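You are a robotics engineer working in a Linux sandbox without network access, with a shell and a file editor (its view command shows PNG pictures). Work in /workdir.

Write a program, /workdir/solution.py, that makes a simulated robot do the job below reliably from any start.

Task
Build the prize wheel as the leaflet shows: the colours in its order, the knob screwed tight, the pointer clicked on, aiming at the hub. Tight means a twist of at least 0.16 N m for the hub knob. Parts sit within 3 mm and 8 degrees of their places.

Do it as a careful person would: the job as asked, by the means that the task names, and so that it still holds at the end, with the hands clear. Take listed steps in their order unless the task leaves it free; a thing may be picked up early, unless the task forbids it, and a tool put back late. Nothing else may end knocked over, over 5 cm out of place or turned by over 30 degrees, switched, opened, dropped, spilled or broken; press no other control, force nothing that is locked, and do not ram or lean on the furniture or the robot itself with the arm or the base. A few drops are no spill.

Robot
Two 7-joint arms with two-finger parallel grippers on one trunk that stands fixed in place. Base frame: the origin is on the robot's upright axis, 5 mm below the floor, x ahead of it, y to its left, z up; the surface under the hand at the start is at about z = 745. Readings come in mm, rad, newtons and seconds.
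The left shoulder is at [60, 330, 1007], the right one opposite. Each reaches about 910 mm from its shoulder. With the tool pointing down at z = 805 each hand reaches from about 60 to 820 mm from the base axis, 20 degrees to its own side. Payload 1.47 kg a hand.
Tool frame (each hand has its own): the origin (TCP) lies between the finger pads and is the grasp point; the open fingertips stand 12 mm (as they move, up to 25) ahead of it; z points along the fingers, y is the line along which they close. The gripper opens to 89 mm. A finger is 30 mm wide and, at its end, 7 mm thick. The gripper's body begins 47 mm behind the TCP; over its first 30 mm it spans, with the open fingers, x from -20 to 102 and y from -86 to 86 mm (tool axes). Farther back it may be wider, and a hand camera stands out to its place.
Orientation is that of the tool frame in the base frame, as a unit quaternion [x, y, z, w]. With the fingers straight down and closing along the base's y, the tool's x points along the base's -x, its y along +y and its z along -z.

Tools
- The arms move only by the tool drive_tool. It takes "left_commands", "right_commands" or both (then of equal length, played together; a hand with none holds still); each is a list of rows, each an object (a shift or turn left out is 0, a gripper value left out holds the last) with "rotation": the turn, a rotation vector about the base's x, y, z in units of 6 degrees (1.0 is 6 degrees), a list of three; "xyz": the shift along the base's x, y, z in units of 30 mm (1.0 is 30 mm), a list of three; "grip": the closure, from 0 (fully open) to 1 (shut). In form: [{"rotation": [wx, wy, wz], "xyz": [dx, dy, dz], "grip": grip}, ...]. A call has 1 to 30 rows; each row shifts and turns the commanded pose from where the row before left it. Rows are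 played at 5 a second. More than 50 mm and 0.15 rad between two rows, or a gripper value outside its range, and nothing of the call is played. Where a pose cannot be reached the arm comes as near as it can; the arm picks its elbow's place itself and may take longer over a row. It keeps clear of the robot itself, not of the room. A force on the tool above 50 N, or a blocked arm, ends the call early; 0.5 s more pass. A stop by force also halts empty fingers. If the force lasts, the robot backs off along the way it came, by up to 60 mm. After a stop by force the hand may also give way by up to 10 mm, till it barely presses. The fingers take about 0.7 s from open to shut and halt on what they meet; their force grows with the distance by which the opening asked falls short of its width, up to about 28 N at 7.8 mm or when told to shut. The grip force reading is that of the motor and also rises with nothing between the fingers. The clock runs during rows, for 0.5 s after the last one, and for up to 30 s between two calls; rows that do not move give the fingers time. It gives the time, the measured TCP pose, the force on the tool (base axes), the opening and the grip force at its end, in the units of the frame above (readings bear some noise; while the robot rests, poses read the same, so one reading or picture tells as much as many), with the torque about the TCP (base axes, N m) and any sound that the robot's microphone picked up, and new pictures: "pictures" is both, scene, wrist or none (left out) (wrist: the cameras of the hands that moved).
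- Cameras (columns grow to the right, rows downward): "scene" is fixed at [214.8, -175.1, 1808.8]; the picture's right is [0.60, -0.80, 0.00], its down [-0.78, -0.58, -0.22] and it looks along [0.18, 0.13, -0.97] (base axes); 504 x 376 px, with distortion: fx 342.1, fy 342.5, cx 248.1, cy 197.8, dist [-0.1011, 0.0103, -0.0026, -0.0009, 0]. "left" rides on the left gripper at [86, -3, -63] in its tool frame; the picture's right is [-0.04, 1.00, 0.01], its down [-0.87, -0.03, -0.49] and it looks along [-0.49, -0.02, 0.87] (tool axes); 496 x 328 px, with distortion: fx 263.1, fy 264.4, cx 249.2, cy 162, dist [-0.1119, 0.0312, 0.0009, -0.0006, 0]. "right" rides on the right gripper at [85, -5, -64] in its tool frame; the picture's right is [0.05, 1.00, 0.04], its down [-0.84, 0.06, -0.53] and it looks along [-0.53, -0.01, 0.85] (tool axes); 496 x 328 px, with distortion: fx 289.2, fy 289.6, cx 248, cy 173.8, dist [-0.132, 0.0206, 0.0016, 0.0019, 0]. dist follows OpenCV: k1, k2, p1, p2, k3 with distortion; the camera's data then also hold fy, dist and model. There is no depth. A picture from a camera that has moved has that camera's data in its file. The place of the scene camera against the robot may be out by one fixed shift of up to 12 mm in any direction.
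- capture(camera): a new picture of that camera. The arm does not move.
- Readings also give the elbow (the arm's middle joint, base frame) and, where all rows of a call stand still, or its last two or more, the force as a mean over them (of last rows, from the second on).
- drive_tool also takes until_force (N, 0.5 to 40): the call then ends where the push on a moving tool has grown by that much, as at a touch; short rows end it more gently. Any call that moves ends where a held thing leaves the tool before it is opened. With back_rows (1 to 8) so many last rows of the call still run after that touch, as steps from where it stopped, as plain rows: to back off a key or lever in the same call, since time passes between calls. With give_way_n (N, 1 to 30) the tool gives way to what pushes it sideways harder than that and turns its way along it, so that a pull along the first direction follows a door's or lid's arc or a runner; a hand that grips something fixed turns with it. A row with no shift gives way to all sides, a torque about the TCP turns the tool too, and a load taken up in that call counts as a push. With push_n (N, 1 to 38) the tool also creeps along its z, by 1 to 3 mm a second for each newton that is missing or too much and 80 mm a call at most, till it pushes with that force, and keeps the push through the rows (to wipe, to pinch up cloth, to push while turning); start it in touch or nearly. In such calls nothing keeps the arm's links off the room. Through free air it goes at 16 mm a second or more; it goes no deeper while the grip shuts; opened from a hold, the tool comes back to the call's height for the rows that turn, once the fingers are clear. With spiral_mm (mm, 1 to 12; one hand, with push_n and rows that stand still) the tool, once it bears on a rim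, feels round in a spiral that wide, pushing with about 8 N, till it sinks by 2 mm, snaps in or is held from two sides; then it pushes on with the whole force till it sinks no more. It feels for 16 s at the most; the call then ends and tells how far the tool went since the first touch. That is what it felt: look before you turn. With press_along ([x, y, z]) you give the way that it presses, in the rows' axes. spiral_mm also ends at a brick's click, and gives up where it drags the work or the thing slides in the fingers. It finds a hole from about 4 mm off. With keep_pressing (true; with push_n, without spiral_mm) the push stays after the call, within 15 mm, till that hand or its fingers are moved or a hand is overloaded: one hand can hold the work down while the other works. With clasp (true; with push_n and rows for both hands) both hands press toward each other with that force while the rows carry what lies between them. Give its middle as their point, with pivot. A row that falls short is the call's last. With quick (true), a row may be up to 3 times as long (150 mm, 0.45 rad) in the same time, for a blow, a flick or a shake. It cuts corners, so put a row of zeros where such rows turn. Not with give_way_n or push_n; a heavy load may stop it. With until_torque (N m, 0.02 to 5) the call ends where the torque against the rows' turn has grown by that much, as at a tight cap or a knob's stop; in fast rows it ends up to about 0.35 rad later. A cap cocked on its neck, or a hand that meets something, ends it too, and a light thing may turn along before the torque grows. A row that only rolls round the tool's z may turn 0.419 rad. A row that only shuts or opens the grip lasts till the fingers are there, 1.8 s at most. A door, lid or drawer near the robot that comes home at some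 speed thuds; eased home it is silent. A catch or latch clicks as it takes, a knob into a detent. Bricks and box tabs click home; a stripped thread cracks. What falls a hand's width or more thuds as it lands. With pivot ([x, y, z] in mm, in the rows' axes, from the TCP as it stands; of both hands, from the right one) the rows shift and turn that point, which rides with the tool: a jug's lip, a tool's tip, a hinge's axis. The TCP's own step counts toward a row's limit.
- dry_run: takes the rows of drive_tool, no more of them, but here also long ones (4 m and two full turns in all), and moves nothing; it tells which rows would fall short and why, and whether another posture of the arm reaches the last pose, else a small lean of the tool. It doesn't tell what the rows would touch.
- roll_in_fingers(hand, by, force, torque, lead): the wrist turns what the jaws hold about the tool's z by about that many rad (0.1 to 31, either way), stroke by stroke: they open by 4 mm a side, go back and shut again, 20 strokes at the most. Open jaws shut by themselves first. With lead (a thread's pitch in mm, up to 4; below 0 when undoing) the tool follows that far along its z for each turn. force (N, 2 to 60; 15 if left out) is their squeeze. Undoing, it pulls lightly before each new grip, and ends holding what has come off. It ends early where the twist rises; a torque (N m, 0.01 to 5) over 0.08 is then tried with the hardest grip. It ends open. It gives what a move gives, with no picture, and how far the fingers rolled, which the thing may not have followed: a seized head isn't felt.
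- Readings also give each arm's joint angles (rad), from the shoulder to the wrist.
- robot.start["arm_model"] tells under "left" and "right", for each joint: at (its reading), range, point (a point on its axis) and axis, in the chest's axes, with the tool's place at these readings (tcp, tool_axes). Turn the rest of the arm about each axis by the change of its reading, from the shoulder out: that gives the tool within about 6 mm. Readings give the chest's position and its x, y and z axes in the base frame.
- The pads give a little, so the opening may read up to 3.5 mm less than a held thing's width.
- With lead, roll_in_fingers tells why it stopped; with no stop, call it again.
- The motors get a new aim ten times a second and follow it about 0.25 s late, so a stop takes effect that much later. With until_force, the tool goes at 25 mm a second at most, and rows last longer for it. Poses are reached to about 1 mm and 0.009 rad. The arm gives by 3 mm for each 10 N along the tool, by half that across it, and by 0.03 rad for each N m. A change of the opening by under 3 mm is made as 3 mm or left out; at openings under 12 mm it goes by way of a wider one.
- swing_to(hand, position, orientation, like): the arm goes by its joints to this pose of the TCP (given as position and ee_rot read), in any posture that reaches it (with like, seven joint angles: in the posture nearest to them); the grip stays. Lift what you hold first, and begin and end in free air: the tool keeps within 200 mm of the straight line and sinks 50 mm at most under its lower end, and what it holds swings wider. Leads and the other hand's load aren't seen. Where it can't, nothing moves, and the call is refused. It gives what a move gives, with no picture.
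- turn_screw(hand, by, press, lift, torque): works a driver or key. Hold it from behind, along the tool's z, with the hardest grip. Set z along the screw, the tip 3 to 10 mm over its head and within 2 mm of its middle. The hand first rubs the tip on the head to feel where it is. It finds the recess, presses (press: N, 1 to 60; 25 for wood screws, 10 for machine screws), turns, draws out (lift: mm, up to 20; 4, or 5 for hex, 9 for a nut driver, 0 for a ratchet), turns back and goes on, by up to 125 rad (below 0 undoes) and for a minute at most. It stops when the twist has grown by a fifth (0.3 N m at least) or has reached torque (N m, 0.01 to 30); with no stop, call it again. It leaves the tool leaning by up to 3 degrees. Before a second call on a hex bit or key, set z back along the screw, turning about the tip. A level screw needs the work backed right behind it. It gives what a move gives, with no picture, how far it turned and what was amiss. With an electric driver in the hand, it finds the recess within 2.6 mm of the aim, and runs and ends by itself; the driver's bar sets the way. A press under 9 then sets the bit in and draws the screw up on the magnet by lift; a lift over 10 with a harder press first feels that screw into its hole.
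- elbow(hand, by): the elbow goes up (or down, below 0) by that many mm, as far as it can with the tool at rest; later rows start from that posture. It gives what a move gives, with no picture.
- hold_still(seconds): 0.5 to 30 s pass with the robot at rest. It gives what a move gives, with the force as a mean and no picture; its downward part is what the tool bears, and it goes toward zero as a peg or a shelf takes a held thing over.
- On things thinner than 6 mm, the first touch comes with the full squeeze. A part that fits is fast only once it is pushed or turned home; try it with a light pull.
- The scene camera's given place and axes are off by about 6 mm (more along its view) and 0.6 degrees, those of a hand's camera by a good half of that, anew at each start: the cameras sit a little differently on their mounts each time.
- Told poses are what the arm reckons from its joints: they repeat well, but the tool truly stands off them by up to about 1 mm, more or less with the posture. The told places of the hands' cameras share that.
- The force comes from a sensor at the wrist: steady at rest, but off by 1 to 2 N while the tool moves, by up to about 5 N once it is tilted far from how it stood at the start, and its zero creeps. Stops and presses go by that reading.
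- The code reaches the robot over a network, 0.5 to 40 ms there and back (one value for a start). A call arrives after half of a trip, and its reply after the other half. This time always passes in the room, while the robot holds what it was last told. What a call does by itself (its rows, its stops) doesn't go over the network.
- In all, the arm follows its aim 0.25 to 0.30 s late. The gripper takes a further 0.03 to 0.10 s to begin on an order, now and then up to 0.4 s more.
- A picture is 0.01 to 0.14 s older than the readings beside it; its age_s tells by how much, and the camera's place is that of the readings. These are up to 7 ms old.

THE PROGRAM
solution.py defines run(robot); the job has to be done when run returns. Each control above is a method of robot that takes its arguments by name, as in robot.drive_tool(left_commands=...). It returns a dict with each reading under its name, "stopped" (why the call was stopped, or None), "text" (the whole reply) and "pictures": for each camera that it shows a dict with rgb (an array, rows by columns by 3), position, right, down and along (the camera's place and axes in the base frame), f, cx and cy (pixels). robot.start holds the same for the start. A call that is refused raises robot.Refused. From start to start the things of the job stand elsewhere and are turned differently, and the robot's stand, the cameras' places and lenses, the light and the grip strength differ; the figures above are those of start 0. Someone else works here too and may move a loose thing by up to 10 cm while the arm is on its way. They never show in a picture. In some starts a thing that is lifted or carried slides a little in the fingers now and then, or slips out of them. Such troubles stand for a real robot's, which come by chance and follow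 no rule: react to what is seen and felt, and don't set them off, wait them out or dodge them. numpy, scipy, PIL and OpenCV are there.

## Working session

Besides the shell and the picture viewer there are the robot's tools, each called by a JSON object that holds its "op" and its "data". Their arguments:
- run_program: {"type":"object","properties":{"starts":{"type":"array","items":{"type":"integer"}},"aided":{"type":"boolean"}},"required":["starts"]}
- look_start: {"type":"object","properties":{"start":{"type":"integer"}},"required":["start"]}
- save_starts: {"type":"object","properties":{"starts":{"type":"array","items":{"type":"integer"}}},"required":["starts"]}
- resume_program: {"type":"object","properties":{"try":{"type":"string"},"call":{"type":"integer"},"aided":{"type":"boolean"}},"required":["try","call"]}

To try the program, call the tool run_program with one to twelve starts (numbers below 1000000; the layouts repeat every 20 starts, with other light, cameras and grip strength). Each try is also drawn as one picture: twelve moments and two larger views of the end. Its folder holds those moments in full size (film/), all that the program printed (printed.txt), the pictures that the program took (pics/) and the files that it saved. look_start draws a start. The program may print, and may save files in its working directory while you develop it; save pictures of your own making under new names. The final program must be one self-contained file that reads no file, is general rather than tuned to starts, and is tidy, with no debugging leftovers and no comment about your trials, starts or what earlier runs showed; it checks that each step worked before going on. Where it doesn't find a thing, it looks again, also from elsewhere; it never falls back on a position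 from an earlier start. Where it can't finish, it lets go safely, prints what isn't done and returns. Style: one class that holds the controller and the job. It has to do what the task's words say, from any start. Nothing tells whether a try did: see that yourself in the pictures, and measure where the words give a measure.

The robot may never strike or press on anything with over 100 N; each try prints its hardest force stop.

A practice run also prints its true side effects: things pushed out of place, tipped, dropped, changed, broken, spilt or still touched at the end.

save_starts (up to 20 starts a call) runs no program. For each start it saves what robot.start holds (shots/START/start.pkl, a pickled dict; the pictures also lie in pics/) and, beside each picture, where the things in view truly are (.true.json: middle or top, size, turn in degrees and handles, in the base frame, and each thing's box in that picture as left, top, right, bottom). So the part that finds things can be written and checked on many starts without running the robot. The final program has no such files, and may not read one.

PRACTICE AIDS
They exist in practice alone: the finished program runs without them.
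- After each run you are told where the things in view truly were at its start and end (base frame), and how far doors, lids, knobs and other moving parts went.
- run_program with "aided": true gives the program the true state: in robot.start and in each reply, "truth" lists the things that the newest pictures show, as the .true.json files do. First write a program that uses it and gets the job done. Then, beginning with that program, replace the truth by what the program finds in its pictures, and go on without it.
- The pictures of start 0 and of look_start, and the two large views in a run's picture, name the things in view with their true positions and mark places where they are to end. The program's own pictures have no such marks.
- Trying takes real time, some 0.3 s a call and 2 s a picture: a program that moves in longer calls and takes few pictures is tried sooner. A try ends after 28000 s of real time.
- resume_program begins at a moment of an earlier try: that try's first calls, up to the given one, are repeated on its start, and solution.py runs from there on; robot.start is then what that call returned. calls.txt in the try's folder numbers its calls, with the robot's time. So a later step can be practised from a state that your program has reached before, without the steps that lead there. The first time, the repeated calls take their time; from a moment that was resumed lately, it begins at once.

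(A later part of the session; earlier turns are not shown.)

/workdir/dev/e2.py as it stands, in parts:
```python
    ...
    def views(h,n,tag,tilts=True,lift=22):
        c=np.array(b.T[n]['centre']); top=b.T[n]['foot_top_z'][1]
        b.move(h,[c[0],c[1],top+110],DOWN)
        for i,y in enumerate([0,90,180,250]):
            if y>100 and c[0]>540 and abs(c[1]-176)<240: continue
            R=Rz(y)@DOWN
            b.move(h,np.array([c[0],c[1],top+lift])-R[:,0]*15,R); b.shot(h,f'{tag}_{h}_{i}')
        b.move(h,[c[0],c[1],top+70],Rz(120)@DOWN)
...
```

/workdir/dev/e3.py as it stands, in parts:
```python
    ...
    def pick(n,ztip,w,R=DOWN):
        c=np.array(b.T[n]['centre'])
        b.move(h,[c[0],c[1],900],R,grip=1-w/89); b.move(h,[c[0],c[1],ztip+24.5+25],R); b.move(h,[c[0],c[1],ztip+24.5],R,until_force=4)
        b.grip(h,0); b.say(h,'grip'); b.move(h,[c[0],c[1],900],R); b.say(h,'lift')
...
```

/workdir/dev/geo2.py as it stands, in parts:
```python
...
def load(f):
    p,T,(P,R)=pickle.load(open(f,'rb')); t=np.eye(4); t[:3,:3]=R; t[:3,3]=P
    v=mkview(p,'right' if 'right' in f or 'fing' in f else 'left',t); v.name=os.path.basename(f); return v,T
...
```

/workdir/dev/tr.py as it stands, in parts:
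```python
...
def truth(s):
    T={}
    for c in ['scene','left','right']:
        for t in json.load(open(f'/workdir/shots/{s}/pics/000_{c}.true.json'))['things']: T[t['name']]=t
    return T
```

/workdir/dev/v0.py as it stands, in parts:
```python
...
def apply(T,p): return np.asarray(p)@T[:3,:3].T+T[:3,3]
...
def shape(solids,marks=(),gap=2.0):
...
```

View /workdir/tmp/a.png

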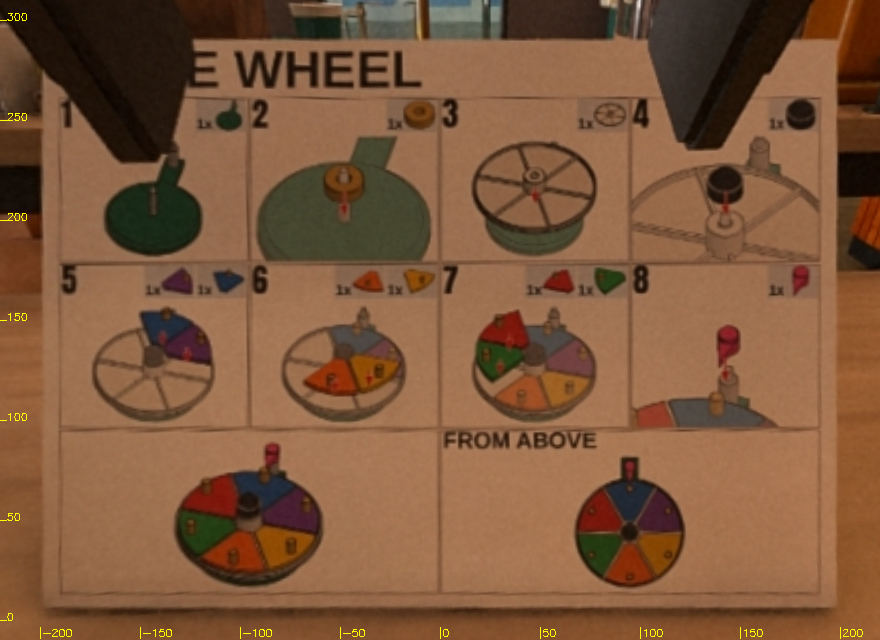

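```bash
cd /workdir
cat > build.sh <<'E'
#!/bin/bash
cd /workdir; cat src/*.py "$@" > solution.py; python3 -m pyflakes solution.py 2>/dev/null | grep -v "redefinition" | head; python3 -c "import ast;ast.parse(open('solution.py').read())"; cat src/*.py > dev/sol.py
E
chmod +x build.sh
cat > src/00_head.py <<'E'
"""Builds the prize wheel in the leaflet's order: ring, disc, knob, six wedges, pointer.

Parts are found in the hand cameras' pictures and located by fitting their edges. Lengths are in
mm, angles in rad, and poses are 4 x 4 matrices in the base frame.
"""
from itertools import product
from types import SimpleNamespace as Record

import cv2
import numpy as np
from numpy import radians
from numpy.linalg import inv, norm
from scipy.optimize import linear_sum_assignment
from scipy.spatial import ConvexHull
from scipy.spatial.transform import Rotation

SIDE = {"left": 1, "right": -1}
UP = np.array([0.0, 0.0, 1.0])
FULL_OPENING = 89.0
WRIST_BACK, WRIST_ASIDE, WRIST_REACH = 247.0, 76.0, 648.0


def frame(at=(0, 0, 0), turn=(0, 0, 0)):
    pose = np.eye(4)
    pose[:3, :3] = Rotation.from_rotvec(turn).as_matrix()
    pose[:3, 3] = at
    return pose


def spin(angle):
    return frame(turn=(0, 0, angle))


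def raised(pose, height):
    return frame(height * UP) @ pose


def carry(pose, points):
    return np.asarray(points) @ pose[:3, :3].T + pose[:3, 3]


def steps_of(pose):
    """The shift and the rotation vector of a pose."""
    return np.r_[pose[:3, 3], Rotation.from_matrix(pose[:3, :3]).as_rotvec()]


def wrap(angle, period=2 * np.pi):
    return (angle + period / 2) % period - period / 2


def bearing(vector):
    return np.arctan2(vector[1], vector[0])


def tipping(axis):
    """The shortest rotation vector that takes the vertical to an axis."""
    hinge = np.cross(UP, axis)
    return hinge / max(norm(hinge), 1e-9) * np.arccos(np.clip(axis[2], -1, 1))


def tilt_of(pose):
    return np.arccos(np.clip(pose[2, 2], -1, 1))


def yaw_of(pose):
    return bearing(Rotation.from_rotvec(-tipping(pose[:3, 2])).apply(pose[:3, 0].copy()))


def lathe(profile, at=(0, 0), sides=32):
    """Corners of a turned solid whose profile is a list of (radius, height)."""
    angles = np.arange(sides) * 2 * np.pi / sides
    return np.array([[at[0] + r * np.cos(a), at[1] + r * np.sin(a), z] for r, z in profile for a in angles])


def prism(outline, low, high):
    return np.array([[x, y, z] for x, y in outline for z in (low, high)], float)


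def block(xs, ys, zs):
    return np.array(list(product(xs, ys, zs)), float)


def fingertip(opening):
    """How far the fingertips stand ahead of the TCP; they swing on a 55 mm link."""
    return np.sqrt(55.0 ** 2 - (opening / 2 - 9.0) ** 2) - 30.0


def sample(image, pixels):
    pixels = pixels.astype(np.float32)
    return cv2.remap(image, pixels[..., 0], pixels[..., 1], cv2.INTER_LINEAR, borderMode=cv2.BORDER_REPLICATE)


FINGERS_DOWN = frame(turn=(0, np.pi, 0))

# The kit at its nominal size. Each part's origin is at its foot, on the axis by which it is gripped.
# The stand's post and a wedge's rim lie along +y, the pointer's tip along -y.
BASE_TOP, SHOULDER_TOP, AXLE_TOP = 17.0, 59.8, 72.0
POST_OUT, POST_TOP, PIN_TOP = 109.6, 43.7, 56.2
RING_HEIGHT, POCKET_FLOOR, HUB_TOP, PEG_OUT = 11.9, 5.5, 30.5, 72.0
THREAD_PITCH = 1.25
WEDGE_OUTLINE = ([(82.4 * np.sin(a), 82.4 * np.cos(a) - 70.9) for a in np.linspace(-0.501, 0.501, 13)]
                 + [(7.9, -53.4), (-7.9, -53.4)])
KIT = {
    "stand": dict(
        solids=[lathe([(70.3, 1.5), (70.3, 11.2), (64.5, BASE_TOP)], sides=96),
                block((-13.1, 13.1), (60, 122.5), (1.5, 10.1)),
                lathe([(4.9, BASE_TOP), (4.9, SHOULDER_TOP)], sides=16),
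                lathe([(4.0, SHOULDER_TOP), (4.0, 71.0), (3.0, 72.2)], sides=16),
                lathe([(7.9, 10.1), (7.9, POST_TOP)], (0, POST_OUT), 24),
                lathe([(3.8, POST_TOP), (3.8, 55.2), (2.8, PIN_TOP)], (0, POST_OUT), 16)], gap=3.0),
    "disc": dict(
        solids=[lathe([(88.5, 0.0), (88.5, POCKET_FLOOR)], sides=96), lathe([(15.6, POCKET_FLOOR), (15.6, HUB_TOP)])]
        + [carry(spin(k * np.pi / 3), block((15, 84), (-1.4, 1.4), (POCKET_FLOOR, 10.4))) for k in range(6)],
        rims=[lathe([(5.4, HUB_TOP)], sides=16), lathe([(88.5, 10.1)], sides=96), lathe([(84.6, 10.1)], sides=96)],
        gap=4.0),
    "ring": dict(solids=[lathe([(16.2, 0.0), (16.2, RING_HEIGHT)])], rims=[lathe([(5.8, RING_HEIGHT)], sides=16)]),
    "knob": dict(solids=[lathe([(14.6, 0.0), (14.6, 14.7), (12.1, 17.9), (8.0, 20.6), (3.0, 22.0)])]),
    "pointer": dict(solids=[lathe([(8.8, 0.0), (8.8, 16.8)]), prism([(-6.5, -6), (6.5, -6), (0, -29.1)], 5.9, 13.5)]),
    "wedge": dict(solids=[prism(WEDGE_OUTLINE, 0.0, 9.0), lathe([(5.7, 9.0), (5.7, 26.0), (4.9, 26.8)], sides=16)]),
}
LEAFLET = Record(lean=radians(30), half_width=208.0, height=265.0, depth=195.0,
                 wheel_aside=95.0, wheel_up=44.0, wheel_radius=27.5)


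class PrizeWheelJob:
    """The robot's controller, its sight and the job."""

    def __init__(self, robot):
        self.robot = robot
        self.now = robot.start
        self.shoulder = {hand: np.add(self.now["chest position"], (60, 330 * side, 0)) for hand, side in SIDE.items()}
        self.aim = {hand: self.tool(hand) for hand in SIDE}
        self.shapes = {kind: self.make_shape(**build) for kind, build in KIT.items()}
        self.camera_error = {hand: np.eye(4) for hand in SIDE}
        self.mounts = {hand: [] for hand in SIDE}
        self.size = 1.04
        self.board = 752.0
        self.leaflet = None
        self.poses = {}

E
cat > src/10_move.py <<'E'
    # ------------------------------------------------------------------ moving

    def tool(self, hand):
        return frame(self.now[hand + "_position"], Rotation.from_quat(self.now[hand + "_ee_rot"]).as_rotvec())

    def opening(self, hand):
        return self.now[hand + "_grip_width"]

    def wrist_room(self, hand, pose):
        """The reach that is left at a tool pose, and how far the last joint then is from its ends."""
        out = pose[:3, 3] - WRIST_BACK * pose[:3, 2] - self.shoulder[hand]
        x, y, along = out @ pose[:3, :3]
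        return WRIST_REACH - np.hypot(np.hypot(x, y) - WRIST_ASIDE, along), abs(np.arctan2(y, -x))

    def coordinates(self, hand, pose, last_joint=0.0):
        """Position, lean and yaw of a tool pose; the yaw is wound the way the last joint allows."""
        upright = pose @ FINGERS_DOWN
        lean, yaw = tipping(upright[:3, 2]), yaw_of(upright)
        x, y, _ = (pose[:3, 3] - self.shoulder[hand]) @ upright[:3, :3]
        heading = bearing(pose[:3, 3] - self.shoulder[hand])
        middle = heading + wrap(yaw + np.arctan2(y, x) - heading) + SIDE[hand] * (np.pi + last_joint)
        return np.r_[pose[:3, 3], lean, middle + wrap(yaw - middle)]

    def rows_through(self, hand, goals, step):
        rows, last = [], self.aim[hand]
        here = self.coordinates(hand, last, self.now[hand + "_joint angles"][6])
        for goal in goals:
            way = self.coordinates(hand, goal) - here
            count = int(max(norm(way[:3]) / step, (norm(way[3:6]) + abs(way[6])) / 0.145)) + 1
            for _ in range(count):
                here = here + way / count
                pose = frame(here[:3], here[3:6]) @ spin(here[6]) @ FINGERS_DOWN
                turn = steps_of(pose @ inv(last))[3:]
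                rows.append({"xyz": ((pose - last)[:3, 3] / 30).tolist(), "rotation": (turn / radians(6)).tolist()})
                last = pose
        return rows

    def play(self, hand, rows, **options):
        """Plays rows on one hand; false where the robot stopped them."""
        for first in range(0, len(rows), 30):
            self.now = self.robot.drive_tool(**{hand + "_commands": rows[first:first + 30]}, **options)
            if self.now["stopped"]:
                return False
        return True

    def move(self, hand, *goals, step=45.0, opening=None, **options):
        """Moves the tool through the goals in straight lines; true where it arrived."""
        rows = self.rows_through(hand, goals, step) + [{"xyz": [0, 0, 0]}]
        if opening is not None:
            rows[0]["grip"] = float(np.clip(1 - opening / FULL_OPENING, 0, 1))
        played = self.play(hand, rows, **options)
        miss = steps_of(inv(goals[-1]) @ self.tool(hand))
        arrived = played and norm(miss[:3]) < 3 and norm(miss[3:]) < radians(1.5)
        self.aim[hand] = goals[-1] @ frame(0.4 * miss[:3], 0.4 * miss[3:]) if arrived else self.tool(hand)
        return arrived

    def settle(self, hand, goal, within=0.45):
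        """Nudges the tool until its fingertips read to be at the goal."""
        for _ in range(7):
            miss = inv(goal) @ self.tool(hand)
            if norm(carry(miss, (0, 0, 22))[:2]) < within and abs(miss[2, 3]) < 1.5 and norm(steps_of(miss)[3:]) < 0.009:
                return
            self.reach(hand, goal, step=15.0)

    def reach(self, hand, *goals, **options):
        if not self.move(hand, *goals, **options):
            raise RuntimeError(f"the {hand} hand did not arrive ({self.now['stopped'] or 'out of reach'})")

    def set_opening(self, hand, opening):
        self.play(hand, [{"grip": float(np.clip(1 - opening / FULL_OPENING, 0, 1))}])

    def route(self, hand, goal, hang=30.0):
        """Way points up, over everything on the table and down; hang is what sticks out below the TCP."""
        here, level = self.aim[hand], self.board + 84 * self.size + 12 + hang
        if norm((goal - here)[:2, 3]) < 25 and norm(steps_of(inv(here) @ goal)[3:]) < 0.2:
            return [goal]
        return [raised(pose, level - pose[2, 3]) for pose in (here, goal) if pose[2, 3] < level] + [goal]

    def travel(self, hand, goal, hang=30.0, **options):
        self.reach(hand, *self.route(hand, goal, hang), **options)

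    def park(self, hand):
        side = SIDE[hand]
        home = frame((390, 440 * side, self.board + 270)) @ spin(side * radians(100)) @ FINGERS_DOWN
        if norm((home - self.tool(hand))[:3, 3]) > 20:
            self.move(hand, *self.route(hand, home))

E
cat > src/20_sight.py <<'E'
    # ------------------------------------------------------------------ cameras

    def capture(self, hand):
        return self.make_view(hand, self.robot.capture(camera=hand)["pictures"][hand])

    def make_view(self, hand, picture):
        axes = Rotation.from_matrix(np.array([picture["right"], picture["down"], picture["along"]]).T)
        told = frame(picture["position"], axes.as_rotvec())
        self.mounts[hand].append(steps_of(inv(self.tool(hand)) @ told))
        return Record(hand=hand, told=told, tool=self.tool(hand), opening=self.opening(hand),
                      focal=np.array([picture["f"], picture.get("fy", picture["f"])]),
                      centre=np.array([picture["cx"], picture["cy"]]),
                      distortion=np.array(picture.get("dist", np.zeros(5)), float), rgb=picture["rgb"])

    def mount(self, hand):
        """The hand camera's pose in the tool frame."""
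        mean = np.mean(self.mounts[hand], axis=0)
        return frame(mean[:3], mean[3:]) @ self.camera_error[hand]

    @staticmethod
    def make_shape(solids, rims=(), gap=2.0):
        return None

E
cat > src/99_run.py <<'E'

def run(robot):
    PrizeWheelJob(robot).run()
E
cat > dev/collect.py <<'E'

import pickle
def run(robot):
    j=PrizeWheelJob(robot); T={}; out=[]
    def upd(r):
        for x in r.get('truth') or []: T[x['name']]=x
    upd(robot.start)
    for h in SIDE: j.make_view(h,robot.start['pictures'][h])
    def shot(h,tag,name=None):
        r=robot.capture(camera=h); upd(r); v=j.make_view(h,r['pictures'][h]); v.tag=tag; v.name=name; v.truth=dict(T); v.q=j.now[h+'_joint angles']; out.append(v)
    def go(h,g,**k):
        if not j.move(h,*j.route(h,g),**k):
            t=[l for l in j.now['text'].split('\n') if 'short by' in l or 'stopped' in l]
            log.append(f"{h} {np.round(j.coordinates(h,g),2)} room {np.round(j.wrist_room(h,g),2)} {j.now[h+'_joint angles']} {t}")
    log=[]
    def aimcam(h,R,P,d,row=0.0):
        m=j.mount(h); C=R@m; ray=C[:3,:3]@[0,row,1]; ray/=norm(ray)
        return frame(np.array(P)-d*ray-C[:3,3])@R
    for h in SIDE: j.set_opening(h,14); j.park(h)
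    def ok(h,g):
        r,a=j.wrist_room(h,g)
        if r<8 or a<radians(20): return False
        L=T.get('wheel leaflet')
        F=frame(L['centre'][:2]+[L['foot_top_z'][0]],(0,0,radians(L['yaw']+90)))@frame((-95,0,0))
        p=carry(inv(F)@g,np.r_[block((-45,115),(-60,60),(-40,-130)),block((-16,16),(-30,30),(25,))])
        return not ((abs(p[:,1])<230)&(p[:,2]<280)&(p[:,0]>p[:,2]*.577-15)).any()
    def best(h,P,d,want,row=-.05):
        hd=bearing(np.array(P)-j.shoulder[h]); c=[]
        for lean in (0,10,20,30):
            for y in range(0,360,15):
                R=spin(hd)@frame(turn=(0,-radians(lean),0))@spin(radians(y))@FINGERS_DOWN
                g=aimcam(h,R,P,d,row)
                if ok(h,g): c.append((lean*2+abs(np.degrees(wrap(radians(y-want)))),len(c),g))
        return min(c)[2] if c else None
    for h,st in (('left',[(400,430),(610,430),(610,170),(400,170)]),('right',[(400,-360),(610,-360),(610,-100),(400,-100)])):
        s=SIDE[h]
        for x,y in st:
            R=spin(s*np.pi/2)@frame(turn=(0,radians(20),0))@FINGERS_DOWN
            go(h,aimcam(h,R,(x,y,750),330)); shot(h,'survey')
        if h=='left':
            go(h,aimcam(h,spin(radians(5))@frame(turn=(0,radians(-22),0))@FINGERS_DOWN,(740,60,830),470)); shot(h,'leaf_far')
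        j.park(h)
    for h in SIDE:
        s=SIDE[h]
        L=T['wheel leaflet']; F=frame(L['centre'][:2]+[L['foot_top_z'][0]],(0,0,radians(L['yaw']+90)))@frame((-95,0,0))
        if h=='left':
            go(h,aimcam(h,spin(radians(L['yaw']+95))@frame(turn=(0,radians(-20),0))@FINGERS_DOWN,carry(F,(22,-30,38)),230)); shot(h,'leaf')
        S=T['wheel stand']; ax=carry(frame(S['centre'],(0,0,radians(S['yaw']))),(0,-27,-5))
        hd=bearing(ax-j.shoulder[h])
        for y,lean in ((35,(0,12,0)),(125,(20*s,-5,0)),(215,(0,-20,0)),(305,(-20*s,-5,0))):
            R=spin(hd)@frame(turn=radians(lean))@spin(radians(y*s))@FINGERS_DOWN
            go(h,aimcam(h,R,ax,200,-.1)); shot(h,'calib')
        for n in (['bearing ring','wheel disc','hub knob','wheel pointer'] if s>0 else [n for n in T if 'wedge' in n]):
            for want,d in ((100,190),(30,150)):
                g=best(h,T[n]['centre'],d+30*('disc' in n),want*s)
                if g is None: log.append('none '+n); continue
                go(h,g,opening=89); shot(h,'close',n)
        j.park(h)
    r=robot.dry_run(right_commands=[{'xyz':[3,0,0]},{'xyz':[15,0,0]}]); log.append(str(r)); r=robot.dry_run(right_commands=[{'xyz':[1,0,0]}]); log.append(str(r))
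    pickle.dump(out,open('views.pkl','wb')); open('log.txt','w').write('\n'.join(log)+'\n')
E
./build.sh dev/collect.py
```

```text
(no output)
```

{"op": "run_program", "data": {"starts": [22], "aided": true}}

```text
start 22: the program ran to its end; ended at 146 s after 86 calls; force stops 0; side effects: none; picture: runs/009_start22/film.png
truly, at the start (base frame, mm): wheel stand middle [524.0, -6.0, 797.0], turned -84.0 degrees; bearing ring middle [756.0, 190.0, 754.0], turned -177.0 degrees; wheel disc middle [495.0, 277.0, 774.0], turned 135.0 degrees; purple prize wedge middle [326.0, -160.0, 772.0], turned -62.0 degrees; red prize wedge middle [650.0, -392.0, 762.0], turned 81.0 degrees; blue prize wedge middle [506.0, -314.0, 772.0], turned -170.0 degrees; orange prize wedge middle [519.0, -156.0, 772.0], turned -61.0 degrees; green prize wedge middle [400.0, -339.0, 772.0], turned 113.0 degrees; yellow prize wedge middle [297.0, -302.0, 772.0], turned -94.0 degrees; hub knob middle [633.0, 260.0, 769.0], turned 100.0 degrees; wheel pointer middle [709.0, 205.0, 754.0], turned 23.0 degrees; wheel leaflet middle [765.0, -93.0, 876.0], turned -97.0 degrees; wheel parts board middle [489.0, -19.0, 752.0], turned -99.0 degrees
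truly, at the end (base frame, mm): wheel stand middle [524.0, -6.0, 797.0], turned -84.0 degrees; bearing ring middle [756.0, 190.0, 754.0], turned -177.0 degrees; wheel disc middle [495.0, 277.0, 774.0], turned 135.0 degrees; purple prize wedge middle [326.0, -160.0, 772.0], turned -62.0 degrees; red prize wedge middle [650.0, -392.0, 762.0], turned 81.0 degrees; blue prize wedge middle [506.0, -314.0, 772.0], turned -170.0 degrees; orange prize wedge middle [519.0, -156.0, 772.0], turned -61.0 degrees; green prize wedge middle [400.0, -339.0, 772.0], turned 113.0 degrees; yellow prize wedge middle [297.0, -302.0, 772.0], turned -94.0 degrees; hub knob middle [633.0, 260.0, 769.0], turned 100.0 degrees; wheel pointer middle [709.0, 205.0, 754.0], turned 23.0 degrees
```

```bash
cd /workdir; cd runs/$(ls runs | tail -1); pwd; cut -c1-600 log.txt; cat > /workdir/dev/vm.py <<'E'
import sys,pickle,cv2,numpy as np
def mont(ims,cols,sc=1,out='/workdir/tmp/a.png',labels=None):
    ims=[np.ascontiguousarray(cv2.resize(i,None,fx=sc,fy=sc,interpolation=cv2.INTER_AREA if sc<1 else cv2.INTER_CUBIC)[:,:,::-1]) for i in ims]
    for k,i in enumerate(ims): cv2.putText(i,str(labels[k] if labels else k),(3,12),0,0.45,(0,255,255),1)
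    H=max(i.shape[0] for i in ims);W=max(i.shape[1] for i in ims)
    ims=[cv2.copyMakeBorder(i,0,H-i.shape[0],0,W-i.shape[1],0) for i in ims]
    while len(ims)%cols: ims.append(ims[0]*0)
    cv2.imwrite(out,np.vstack([np.hstack(ims[i:i+cols]) for i in range(0,len(ims),cols)]))
if __name__=='__main__':
    V=pickle.load(open(sys.argv[1],'rb')); idx=eval(sys.argv[2])
    mont([V[i].rgb[::-1,::-1] for i in idx],int(sys.argv[3]),float(sys.argv[4]),labels=list(idx))
E
python3 /workdir/dev/vm.py views.pkl "list(range(15))+[21,22,23]" 6 0.6
```

```text
/workdir/runs/009_start22
{'stopped': None, 'text': 'right hand would fall short: row 2 (row 2: the arm is stretched; short by 211.0 mm and 0.0 rad; no clear posture reaches the last pose from here)', 'right hand would fall short': 'row 2 (row 2: the arm is stretched; short by 211.0 mm and 0.0 rad; no clear posture reaches the last pose from here)', 'truth': [{'name': 'wheel stand', 'centre': [524.0, -6.0, 797.0], 'size': [155.0, 213.0, 80.0], 'yaw': -84.0, 'tilt': 0, 'foot_top_z': [757.0, 837.0]}, {'name': 'bearing ring', 'centre': [756.0, 190.0, 754.0], 'size': [37.0, 35.0, 13.0], 'yaw': -177.0, 'tilt': 0, 'foot_top_
{'stopped': None, 'text': 'every row is in reach', 'every row is in reach': '', 'truth': [{'name': 'wheel stand', 'centre': [524.0, -6.0, 797.0], 'size': [155.0, 213.0, 80.0], 'yaw': -84.0, 'tilt': 0, 'foot_top_z': [757.0, 837.0]}, {'name': 'bearing ring', 'centre': [756.0, 190.0, 754.0], 'size': [37.0, 35.0, 13.0], 'yaw': -177.0, 'tilt': 0, 'foot_top_z': [748.0, 760.0]}, {'name': 'wheel disc', 'centre': [495.0, 277.0, 774.0], 'size': [196.0, 196.0, 34.0], 'yaw': 135.0, 'tilt': 0, 'foot_top_z': [757.0, 792.0]}, {'name': 'purple prize wedge', 'centre': [326.0, -160.0, 772.0], 'size': [89.0, 73.
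```

View /workdir/tmp/a.png

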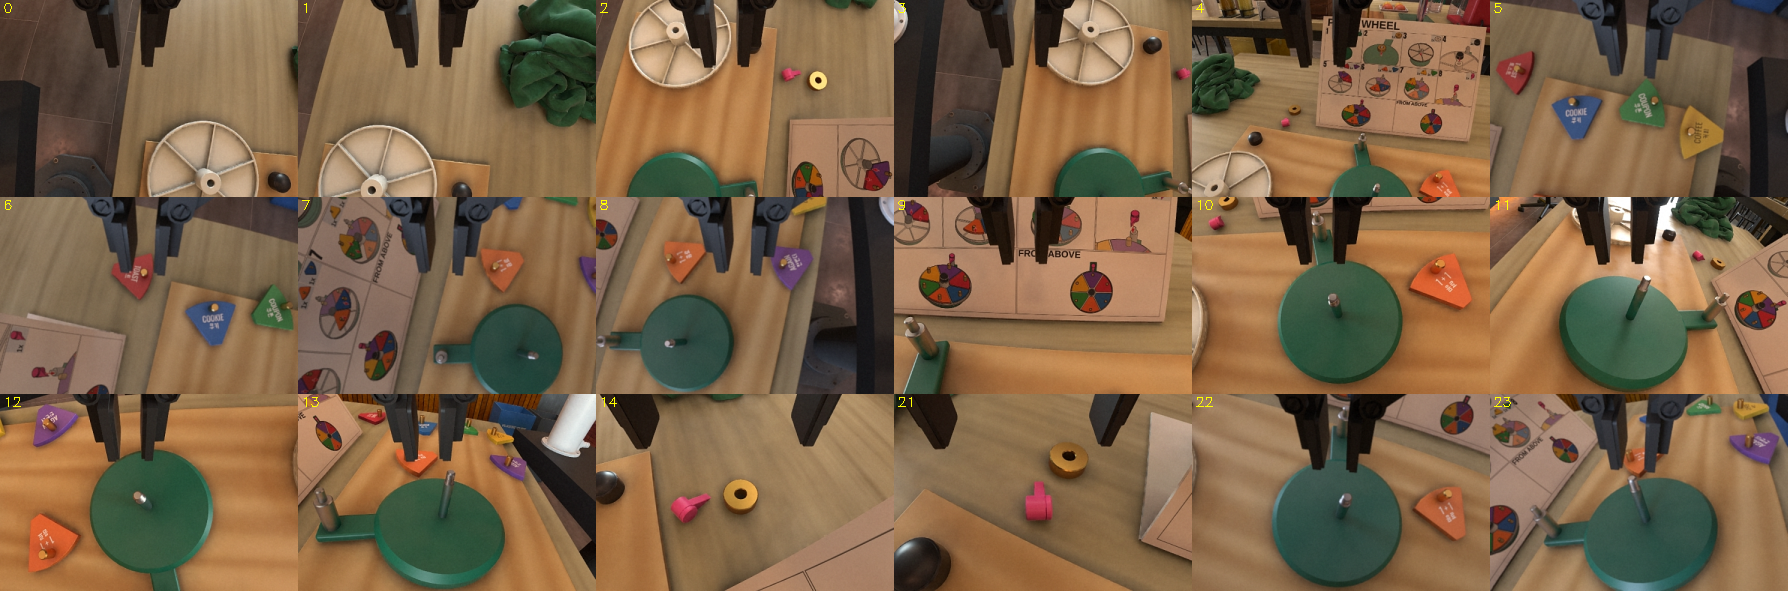

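```bash
cd /workdir; sed -i "s/j.set_opening(h,14); //; s/(400,430),(610,430),(610,170),(400,170)/(400,380),(600,440),(600,200),(400,120)/; s/(400,-360),(610,-360),(610,-100),(400,-100)/(400,-340),(600,-360),(600,-130),(400,-90)/; s/(x,y,750),330/(x,y,750),375/; /dry_run/d" dev/collect.py; ./build.sh dev/collect.py
```

```text
(no output)
```

{"op": "run_program", "data": {"starts": [20,21,23,24,25,26,27,28,29,30,31,32], "aided": true}}

```text
start 20: the program ran to its end; ended at 143 s after 83 calls; force stops 0; side effects: none; picture: runs/010_start20/film.png
truly, at the start (base frame, mm): wheel stand middle [524.0, -51.0, 790.0], turned 8.0 degrees; bearing ring middle [755.0, 196.0, 751.0], turned 96.0 degrees; wheel disc middle [465.0, 259.0, 770.0], turned 53.0 degrees; purple prize wedge middle [568.0, -240.0, 768.0], turned -136.0 degrees; red prize wedge middle [695.0, -216.0, 768.0], turned -133.0 degrees; blue prize wedge middle [707.0, -397.0, 768.0], turned -30.0 degrees; orange prize wedge middle [436.0, -226.0, 768.0], turned 87.0 degrees; green prize wedge middle [532.0, -431.0, 762.0], turned 42.0 degrees; yellow prize wedge middle [424.0, -371.0, 768.0], turned -24.0 degrees; hub knob middle [620.0, 223.0, 765.0], turned 59.0 degrees; wheel pointer middle [699.0, 92.0, 763.0], turned 21.0 degrees; wheel parts board middle [577.0, -47.0, 750.0], turned -92.0 degrees
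truly, at the end (base frame, mm): wheel stand middle [524.0, -51.0, 790.0], turned 8.0 degrees; bearing ring middle [755.0, 196.0, 751.0], turned 96.0 degrees; wheel disc middle [465.0, 259.0, 770.0], turned 53.0 degrees; purple prize wedge middle [568.0, -240.0, 768.0], turned -136.0 degrees; red prize wedge middle [695.0, -216.0, 768.0], turned -133.0 degrees; blue prize wedge middle [707.0, -397.0, 768.0], turned -30.0 degrees; green prize wedge middle [532.0, -431.0, 762.0], turned 42.0 degrees; yellow prize wedge middle [424.0, -371.0, 768.0], turned -24.0 degrees; hub knob middle [620.0, 223.0, 765.0], turned 59.0 degrees; wheel pointer middle [699.0, 92.0, 763.0], turned 21.0 degrees

start 21: the program ran to its end; ended at 140 s after 82 calls; force stops 0; side effects: none; picture: runs/010_start21/film.png
truly, at the start (base frame, mm): wheel stand middle [487.0, -13.0, 790.0], turned 20.0 degrees; bearing ring middle [553.0, 372.0, 748.0], turned 15.0 degrees; wheel disc middle [382.0, 268.0, 768.0], turned -59.0 degrees; yellow prize wedge middle [401.0, -316.0, 766.0], turned -70.0 degrees; red prize wedge middle [614.0, -163.0, 766.0], turned 126.0 degrees; purple prize wedge middle [423.0, -192.0, 766.0], turned 85.0 degrees; orange prize wedge middle [705.0, -333.0, 760.0], turned 132.0 degrees; green prize wedge middle [562.0, -377.0, 763.0], turned -109.0 degrees; blue prize wedge middle [500.0, -182.0, 766.0], turned -158.0 degrees; hub knob middle [543.0, 291.0, 763.0], turned -2.0 degrees; wheel pointer middle [654.0, 154.0, 754.0], turned -86.0 degrees; wheel parts board middle [517.0, -17.0, 747.0], turned -88.0 degrees
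truly, at the end (base frame, mm): wheel stand middle [487.0, -13.0, 790.0], turned 20.0 degrees; wheel disc middle [382.0, 268.0, 768.0], turned -59.0 degrees; yellow prize wedge middle [401.0, -316.0, 766.0], turned -70.0 degrees; red prize wedge middle [614.0, -163.0, 766.0], turned 126.0 degrees; purple prize wedge middle [423.0, -192.0, 766.0], turned 85.0 degrees; orange prize wedge middle [705.0, -333.0, 760.0], turned 132.0 degrees; green prize wedge middle [562.0, -377.0, 763.0], turned -109.0 degrees; blue prize wedge middle [500.0, -182.0, 766.0], turned -158.0 degrees; hub knob middle [543.0, 291.0, 763.0], turned -2.0 degrees; wheel pointer middle [654.0, 154.0, 754.0], turned -86.0 degrees

start 23: the program ran to its end; ended at 141 s after 82 calls; force stops 0; side effects: none; picture: runs/010_start23/film.png
truly, at the start (base frame, mm): wheel stand middle [402.0, 121.0, 794.0], turned 4.0 degrees; bearing ring middle [563.0, 429.0, 764.0], turned -46.0 degrees; wheel disc middle [394.0, 348.0, 773.0], turned -63.0 degrees; blue prize wedge middle [265.0, -40.0, 769.0], turned 72.0 degrees; purple prize wedge middle [550.0, -99.0, 771.0], turned 73.0 degrees; yellow prize wedge middle [298.0, -275.0, 761.0], turned -7.0 degrees; orange prize wedge middle [603.0, -173.0, 765.0], turned -178.0 degrees; green prize wedge middle [419.0, -262.0, 766.0], turned -44.0 degrees; red prize wedge middle [411.0, -70.0, 771.0], turned -41.0 degrees; hub knob middle [526.0, 317.0, 769.0], turned 99.0 degrees; wheel pointer middle [547.0, 230.0, 767.0], turned 86.0 degrees; wheel parts board middle [427.0, 106.0, 753.0], turned -91.0 degrees; wheel leaflet middle [744.0, 176.0, 873.0], turned -94.0 degrees
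truly, at the end (base frame, mm): bearing ring middle [563.0, 429.0, 764.0], turned -46.0 degrees; wheel disc middle [394.0, 348.0, 773.0], turned -63.0 degrees; blue prize wedge middle [265.0, -40.0, 769.0], turned 72.0 degrees; yellow prize wedge middle [298.0, -275.0, 761.0], turned -7.0 degrees; hub knob middle [526.0, 317.0, 769.0], turned 99.0 degrees; wheel pointer middle [547.0, 230.0, 767.0], turned 86.0 degrees; wheel parts board middle [427.0, 106.0, 753.0], turned -91.0 degrees

start 24: the program ran to its end; ended at 143 s after 83 calls; force stops 0; side effects: none; picture: runs/010_start24/film.png
truly, at the start (base frame, mm): wheel stand middle [549.0, 132.0, 790.0], turned -102.0 degrees; bearing ring middle [583.0, 296.0, 761.0], turned -128.0 degrees; wheel disc middle [385.0, 405.0, 770.0], turned -68.0 degrees; blue prize wedge middle [650.0, -173.0, 768.0], turned -61.0 degrees; purple prize wedge middle [749.0, -137.0, 758.0], turned 100.0 degrees; yellow prize wedge middle [417.0, -245.0, 768.0], turned -15.0 degrees; orange prize wedge middle [615.0, -74.0, 768.0], turned -167.0 degrees; green prize wedge middle [532.0, -192.0, 768.0], turned 142.0 degrees; red prize wedge middle [448.0, -68.0, 768.0], turned 4.0 degrees; hub knob middle [607.0, 368.0, 766.0], turned 102.0 degrees; wheel pointer middle [641.0, 220.0, 764.0], turned 144.0 degrees; wheel leaflet middle [790.0, 227.0, 873.0], turned -88.0 degrees; wheel parts board middle [508.0, 113.0, 750.0], turned -82.0 degrees; green staff t-shirt middle [688.0, 726.0, 786.0], its own corners (two of the hem, then the upper outer ends) [[766.0, 628.0, 747.0], [567.0, 725.0, 747.0], [575.0, 709.0, 764.0], [740.0, 735.0, 746.0]], the middle of its top edge [608.0, 771.0,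 757.0], 14% lying open
truly, at the end (base frame, mm): wheel stand middle [549.0, 132.0, 790.0], turned -102.0 degrees; bearing ring middle [583.0, 296.0, 761.0], turned -128.0 degrees; wheel disc middle [385.0, 405.0, 770.0], turned -68.0 degrees; blue prize wedge middle [650.0, -173.0, 768.0], turned -61.0 degrees; yellow prize wedge middle [417.0, -245.0, 768.0], turned -15.0 degrees; orange prize wedge middle [615.0, -74.0, 768.0], turned -167.0 degrees; green prize wedge middle [532.0, -192.0, 768.0], turned 142.0 degrees; red prize wedge middle [448.0, -68.0, 768.0], turned 4.0 degrees; hub knob middle [607.0, 368.0, 766.0], turned 102.0 degrees; wheel pointer middle [641.0, 220.0, 764.0], turned 144.0 degrees; wheel parts board middle [508.0, 113.0, 750.0], turned -82.0 degrees

start 25: the program ran to its end; ended at 143 s after 82 calls; force stops 0; side effects: none; picture: runs/010_start25/film.png
truly, at the start (base frame, mm): wheel stand middle [462.0, 47.0, 791.0], turned -100.0 degrees; bearing ring middle [705.0, 223.0, 750.0], turned -133.0 degrees; wheel disc middle [400.0, 274.0, 770.0], turned -94.0 degrees; purple prize wedge middle [301.0, -97.0, 767.0], turned -132.0 degrees; red prize wedge middle [517.0, -122.0, 767.0], turned 178.0 degrees; blue prize wedge middle [303.0, -271.0, 767.0], turned -57.0 degrees; orange prize wedge middle [555.0, -323.0, 766.0], turned 169.0 degrees; green prize wedge middle [422.0, -302.0, 767.0], turned 38.0 degrees; yellow prize wedge middle [421.0, -172.0, 767.0], turned -38.0 degrees; hub knob middle [565.0, 337.0, 765.0], turned 67.0 degrees; wheel pointer middle [632.0, 238.0, 750.0], turned 100.0 degrees; wheel parts board middle [445.0, 37.0, 749.0], turned -97.0 degrees; wheel leaflet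 middle [767.0, -44.0, 870.0], turned -85.0 degrees
truly, at the end (base frame, mm): wheel stand middle [462.0, 47.0, 791.0], turned -100.0 degrees; bearing ring middle [705.0, 223.0, 750.0], turned -133.0 degrees; wheel disc middle [400.0, 274.0, 770.0], turned -94.0 degrees; purple prize wedge middle [301.0, -97.0, 767.0], turned -132.0 degrees; red prize wedge middle [517.0, -122.0, 767.0], turned 178.0 degrees; blue prize wedge middle [303.0, -271.0, 767.0], turned -57.0 degrees; orange prize wedge middle [555.0, -323.0, 766.0], turned 169.0 degrees; green prize wedge middle [422.0, -302.0, 767.0], turned 38.0 degrees; yellow prize wedge middle [421.0, -172.0, 767.0], turned -38.0 degrees; hub knob middle [565.0, 337.0, 765.0], turned 67.0 degrees; wheel pointer middle [632.0, 238.0, 750.0], turned 100.0 degrees

start 26: the program ran to its end; ended at 140 s after 82 calls; force stops 0; side effects: none; picture: runs/010_start26/film.png
truly, at the start (base frame, mm): wheel stand middle [572.0, -38.0, 793.0], turned -58.0 degrees; bearing ring middle [575.0, 108.0, 762.0], turned 62.0 degrees; wheel disc middle [437.0, 243.0, 772.0], turned -61.0 degrees; blue prize wedge middle [419.0, -240.0, 765.0], turned -95.0 degrees; red prize wedge middle [672.0, -192.0, 770.0], turned -164.0 degrees; purple prize wedge middle [589.0, -321.0, 770.0], turned 43.0 degrees; orange prize wedge middle [811.0, -292.0, 760.0], turned 139.0 degrees; green prize wedge middle [717.0, -328.0, 770.0], turned 121.0 degrees; yellow prize wedge middle [533.0, -227.0, 770.0], turned -126.0 degrees; hub knob middle [666.0, 286.0, 758.0], turned -86.0 degrees; wheel pointer middle [593.0, 193.0, 765.0], turned 27.0 degrees; wheel parts board middle [550.0, -35.0, 752.0],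 turned -77.0 degrees
truly, at the end (base frame, mm): wheel stand middle [572.0, -38.0, 793.0], turned -58.0 degrees; bearing ring middle [575.0, 108.0, 762.0], turned 62.0 degrees; wheel disc middle [437.0, 243.0, 772.0], turned -61.0 degrees; blue prize wedge middle [419.0, -240.0, 765.0], turned -95.0 degrees; red prize wedge middle [672.0, -192.0, 770.0], turned -164.0 degrees; purple prize wedge middle [589.0, -321.0, 770.0], turned 43.0 degrees; orange prize wedge middle [811.0, -292.0, 760.0], turned 139.0 degrees; green prize wedge middle [717.0, -328.0, 770.0], turned 121.0 degrees; yellow prize wedge middle [533.0, -227.0, 770.0], turned -126.0 degrees; hub knob middle [666.0, 286.0, 758.0], turned -86.0 degrees; wheel pointer middle [593.0, 193.0, 765.0], turned 27.0 degrees; green staff t-shirt middle [672.0, 591.0, 787.0], its own corners (two of the hem, then the upper outer ends) [[760.0, 500.0, 749.0], [553.0, 579.0, 748.0], [562.0, 564.0, 766.0], [724.0, 605.0, 748.0]], the middle of its top edge [589.0, 629.0, 758.0], 14% lying open

start 27: the program ran to its end; ended at 141 s after 82 calls; force stops 0; side effects: none; picture: runs/010_start27/film.png
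truly, at the start (base frame, mm): wheel stand middle [604.0, 20.0, 794.0], turned -112.0 degrees; bearing ring middle [779.0, 392.0, 755.0], turned 156.0 degrees; wheel disc middle [555.0, 228.0, 774.0], turned 177.0 degrees; purple prize wedge middle [549.0, -122.0, 772.0], turned -109.0 degrees; yellow prize wedge middle [368.0, -303.0, 766.0], turned -91.0 degrees; blue prize wedge middle [406.0, -56.0, 767.0], turned -150.0 degrees; orange prize wedge middle [684.0, -260.0, 772.0], turned -60.0 degrees; green prize wedge middle [519.0, -341.0, 762.0], turned 74.0 degrees; red prize wedge middle [673.0, -156.0, 772.0], turned 137.0 degrees; hub knob middle [731.0, 267.0, 770.0], turned -66.0 degrees; wheel pointer middle [730.0, 176.0, 768.0], turned -120.0 degrees; wheel parts board middle [599.0, 30.0, 754.0], turned -101.0 degrees
truly, at the end (base frame, mm): bearing ring middle [779.0, 392.0, 755.0], turned 156.0 degrees; wheel disc middle [555.0, 228.0, 774.0], turned 177.0 degrees; yellow prize wedge middle [368.0, -303.0, 766.0], turned -91.0 degrees; blue prize wedge middle [406.0, -56.0, 767.0], turned -150.0 degrees; orange prize wedge middle [684.0, -260.0, 772.0], turned -60.0 degrees; green prize wedge middle [519.0, -341.0, 762.0], turned 74.0 degrees; hub knob middle [731.0, 267.0, 770.0], turned -66.0 degrees; wheel pointer middle [730.0, 176.0, 768.0], turned -120.0 degrees

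start 28: the program ran to its end; ended at 140 s after 83 calls; force stops 0; side effects: none; picture: runs/010_start28/film.png
truly, at the start (base frame, mm): wheel stand middle [432.0, -139.0, 797.0], turned 62.0 degrees; bearing ring middle [827.0, 70.0, 755.0], turned 10.0 degrees; wheel disc middle [523.0, 139.0, 775.0], turned -112.0 degrees; purple prize wedge middle [473.0, -439.0, 772.0], turned -96.0 degrees; red prize wedge middle [594.0, -360.0, 772.0], turned 109.0 degrees; yellow prize wedge middle [350.0, -463.0, 772.0], turned 2.0 degrees; orange prize wedge middle [637.0, -483.0, 770.0], turned 34.0 degrees; green prize wedge middle [510.0, -311.0, 772.0], turned -93.0 degrees; blue prize wedge middle [389.0, -319.0, 772.0], turned -86.0 degrees; hub knob middle [727.0, 132.0, 770.0], turned -165.0 degrees; wheel pointer middle [709.0, 22.0, 768.0], turned 78.0 degrees; wheel parts board middle [545.0, -148.0, 753.0], turned -102.0 degrees
truly, at the end (base frame, mm): wheel stand middle [432.0, -139.0, 797.0], turned 62.0 degrees; bearing ring middle [827.0, 70.0, 755.0], turned 10.0 degrees; wheel disc middle [523.0, 139.0, 775.0], turned -112.0 degrees; purple prize wedge middle [473.0, -439.0, 772.0], turned -96.0 degrees; red prize wedge middle [594.0, -360.0, 772.0], turned 109.0 degrees; yellow prize wedge middle [350.0, -463.0, 772.0], turned 2.0 degrees; orange prize wedge middle [637.0, -483.0, 770.0], turned 34.0 degrees; green prize wedge middle [510.0, -311.0, 772.0], turned -93.0 degrees; blue prize wedge middle [389.0, -319.0, 772.0], turned -86.0 degrees; hub knob middle [727.0, 132.0, 770.0], turned -165.0 degrees; wheel pointer middle [709.0, 22.0, 768.0], turned 78.0 degrees; wheel parts board middle [545.0, -148.0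, 753.0], turned -102.0 degrees

start 29: the program ran to its end; ended at 138 s after 82 calls; force stops 0; side effects: none; picture: runs/010_start29/film.png
truly, at the start (base frame, mm): wheel stand middle [557.0, 79.0, 787.0], turned -72.0 degrees; bearing ring middle [613.0, 457.0, 749.0], turned 136.0 degrees; wheel disc middle [398.0, 295.0, 764.0], turned 27.0 degrees; red prize wedge middle [770.0, -177.0, 755.0], turned 28.0 degrees; yellow prize wedge middle [539.0, -220.0, 762.0], turned -46.0 degrees; purple prize wedge middle [666.0, -217.0, 762.0], turned -59.0 degrees; orange prize wedge middle [564.0, -52.0, 762.0], turned 163.0 degrees; green prize wedge middle [456.0, -282.0, 762.0], turned -156.0 degrees; blue prize wedge middle [384.0, -123.0, 758.0], turned -63.0 degrees; hub knob middle [602.0, 343.0, 759.0], turned -175.0 degrees; wheel pointer middle [600.0, 238.0, 757.0], turned -138.0 degrees; wheel parts board middle [519.0, 80.0, 742.0], turned -79.0 degrees
truly, at the end (base frame, mm): wheel stand middle [557.0, 79.0, 787.0], turned -72.0 degrees; bearing ring middle [613.0, 457.0, 749.0], turned 136.0 degrees; wheel disc middle [398.0, 295.0, 764.0], turned 27.0 degrees; red prize wedge middle [770.0, -177.0, 755.0], turned 28.0 degrees; yellow prize wedge middle [539.0, -220.0, 762.0], turned -46.0 degrees; purple prize wedge middle [666.0, -217.0, 762.0], turned -59.0 degrees; orange prize wedge middle [564.0, -52.0, 762.0], turned 163.0 degrees; blue prize wedge middle [384.0, -123.0, 758.0], turned -63.0 degrees; hub knob middle [602.0, 343.0, 759.0], turned -175.0 degrees; wheel pointer middle [600.0, 238.0, 757.0], turned -138.0 degrees; green staff t-shirt middle [659.0, 702.0, 778.0], its own corners (two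 of the hem, then the upper outer ends) [[744.0, 609.0, 739.0], [539.0, 694.0, 739.0], [548.0, 678.0, 757.0], [711.0, 714.0, 739.0]], the middle of its top edge [577.0, 742.0, 749.0], 14% lying open

start 30: the program ran to its end; ended at 141 s after 82 calls; force stops 0; side effects: none; picture: runs/010_start30/film.png
truly, at the start (base frame, mm): wheel stand middle [451.0, 124.0, 777.0], turned -68.0 degrees; bearing ring middle [715.0, 427.0, 738.0], turned 144.0 degrees; wheel disc middle [374.0, 429.0, 757.0], turned 58.0 degrees; purple prize wedge middle [667.0, -129.0, 755.0], turned -24.0 degrees; yellow prize wedge middle [448.0, -140.0, 755.0], turned -47.0 degrees; blue prize wedge middle [373.0, -54.0, 752.0], turned -161.0 degrees; orange prize wedge middle [658.0, -23.0, 755.0], turned -95.0 degrees; green prize wedge middle [553.0, -158.0, 755.0], turned -32.0 degrees; red prize wedge middle [516.0, -37.0, 755.0], turned -167.0 degrees; hub knob middle [593.0, 496.0, 743.0], turned 118.0 degrees; wheel pointer middle [607.0, 361.0, 744.0], turned -49.0 degrees; wheel parts board middle [497.0, 146.0, 738.0], turned -78.0 degrees
truly, at the end (base frame, mm): wheel stand middle [451.0, 124.0, 777.0], turned -68.0 degrees; bearing ring middle [715.0, 427.0, 738.0], turned 144.0 degrees; wheel disc middle [374.0, 429.0, 757.0], turned 58.0 degrees; purple prize wedge middle [667.0, -129.0, 755.0], turned -24.0 degrees; yellow prize wedge middle [448.0, -140.0, 755.0], turned -47.0 degrees; blue prize wedge middle [373.0, -54.0, 752.0], turned -161.0 degrees; orange prize wedge middle [658.0, -23.0, 755.0], turned -95.0 degrees; green prize wedge middle [553.0, -158.0, 755.0], turned -32.0 degrees; red prize wedge middle [516.0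, -37.0, 755.0], turned -167.0 degrees; hub knob middle [593.0, 496.0, 743.0], turned 118.0 degrees; wheel pointer middle [607.0, 361.0, 744.0], turned -49.0 degrees; wheel parts board middle [497.0, 146.0, 738.0], turned -78.0 degrees

start 31: the program ran to its end; ended at 142 s after 82 calls; force stops 0; side effects: none; picture: runs/010_start31/film.png
truly, at the start (base frame, mm): wheel stand middle [586.0, 68.0, 786.0], turned -90.0 degrees; bearing ring middle [785.0, 281.0, 746.0], turned -91.0 degrees; wheel disc middle [514.0, 366.0, 765.0], turned 24.0 degrees; purple prize wedge middle [651.0, -101.0, 762.0], turned 40.0 degrees; red prize wedge middle [485.0, -224.0, 762.0], turned -63.0 degrees; yellow prize wedge middle [406.0, -201.0, 762.0], turned -34.0 degrees; orange prize wedge middle [590.0, -314.0, 753.0], turned -127.0 degrees; green prize wedge middle [534.0, -117.0, 762.0], turned 123.0 degrees; blue prize wedge middle [437.0, -95.0, 762.0], turned -109.0 degrees; hub knob middle [701.0, 358.0, 760.0], turned 63.0 degrees; wheel pointer middle [633.0, 188.0, 758.0], turned -44.0 degrees; wheel parts board middle [570.0, 78.0, 745.0], turned -102.0 degrees
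truly, at the end (base frame, mm): wheel stand middle [586.0, 68.0, 786.0], turned -90.0 degrees; bearing ring middle [785.0, 281.0, 746.0], turned -91.0 degrees; wheel disc middle [514.0, 366.0, 765.0], turned 24.0 degrees; purple prize wedge middle [651.0, -101.0, 762.0], turned 40.0 degrees; red prize wedge middle [485.0, -224.0, 762.0], turned -63.0 degrees; orange prize wedge middle [590.0, -314.0, 753.0], turned -127.0 degrees; green prize wedge middle [534.0, -117.0, 762.0], turned 123.0 degrees; hub knob middle [701.0, 358.0, 760.0], turned 63.0 degrees; wheel pointer middle [633.0, 188.0, 758.0], turned -44.0 degrees

start 32: the program ran to its end; ended at 142 s after 82 calls; force stops 0; side effects: none; picture: runs/010_start32/film.png
truly, at the start (base frame, mm): wheel stand middle [483.0, 58.0, 781.0], turned -3.0 degrees; bearing ring middle [659.0, 445.0, 740.0], turned -27.0 degrees; wheel disc middle [430.0, 310.0, 760.0], turned 60.0 degrees; red prize wedge middle [344.0, -70.0, 757.0], turned -103.0 degrees; yellow prize wedge middle [373.0, -281.0, 757.0], turned -86.0 degrees; purple prize wedge middle [570.0, -264.0, 757.0], turned -100.0 degrees; orange prize wedge middle [486.0, -105.0, 757.0], turned 175.0 degrees; green prize wedge middle [474.0, -238.0, 757.0], turned -85.0 degrees; blue prize wedge middle [574.0, -102.0, 757.0], turned -118.0 degrees; hub knob middle [646.0, 335.0, 749.0], turned 58.0 degrees; wheel pointer middle [569.0, 243.0, 752.0], turned -107.0 degrees; wheel parts board middle [484.0, 62.0, 738.0], turned -91.0 degrees; wheel leaflet middle [817.0, 78.0, 863.0], turned -72.0 degrees
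truly, at the end (base frame, mm): wheel stand middle [483.0, 58.0, 781.0], turned -3.0 degrees; bearing ring middle [659.0, 445.0, 740.0], turned -27.0 degrees; wheel disc middle [430.0, 310.0, 760.0], turned 60.0 degrees; red prize wedge middle [344.0, -70.0, 757.0], turned -103.0 degrees; yellow prize wedge middle [373.0, -281.0, 757.0], turned -86.0 degrees; purple prize wedge middle [570.0, -264.0, 757.0], turned -100.0 degrees; orange prize wedge middle [486.0, -105.0, 757.0], turned 175.0 degrees; green prize wedge middle [474.0, -238.0, 757.0], turned -85.0 degrees; blue prize wedge middle [574.0, -102.0, 757.0], turned -118.0 degrees; hub knob middle [646.0, 335.0, 749.0], turned 58.0 degrees; wheel pointer middle [569.0, 243.0, 752.0], turned -107.0 degrees
```

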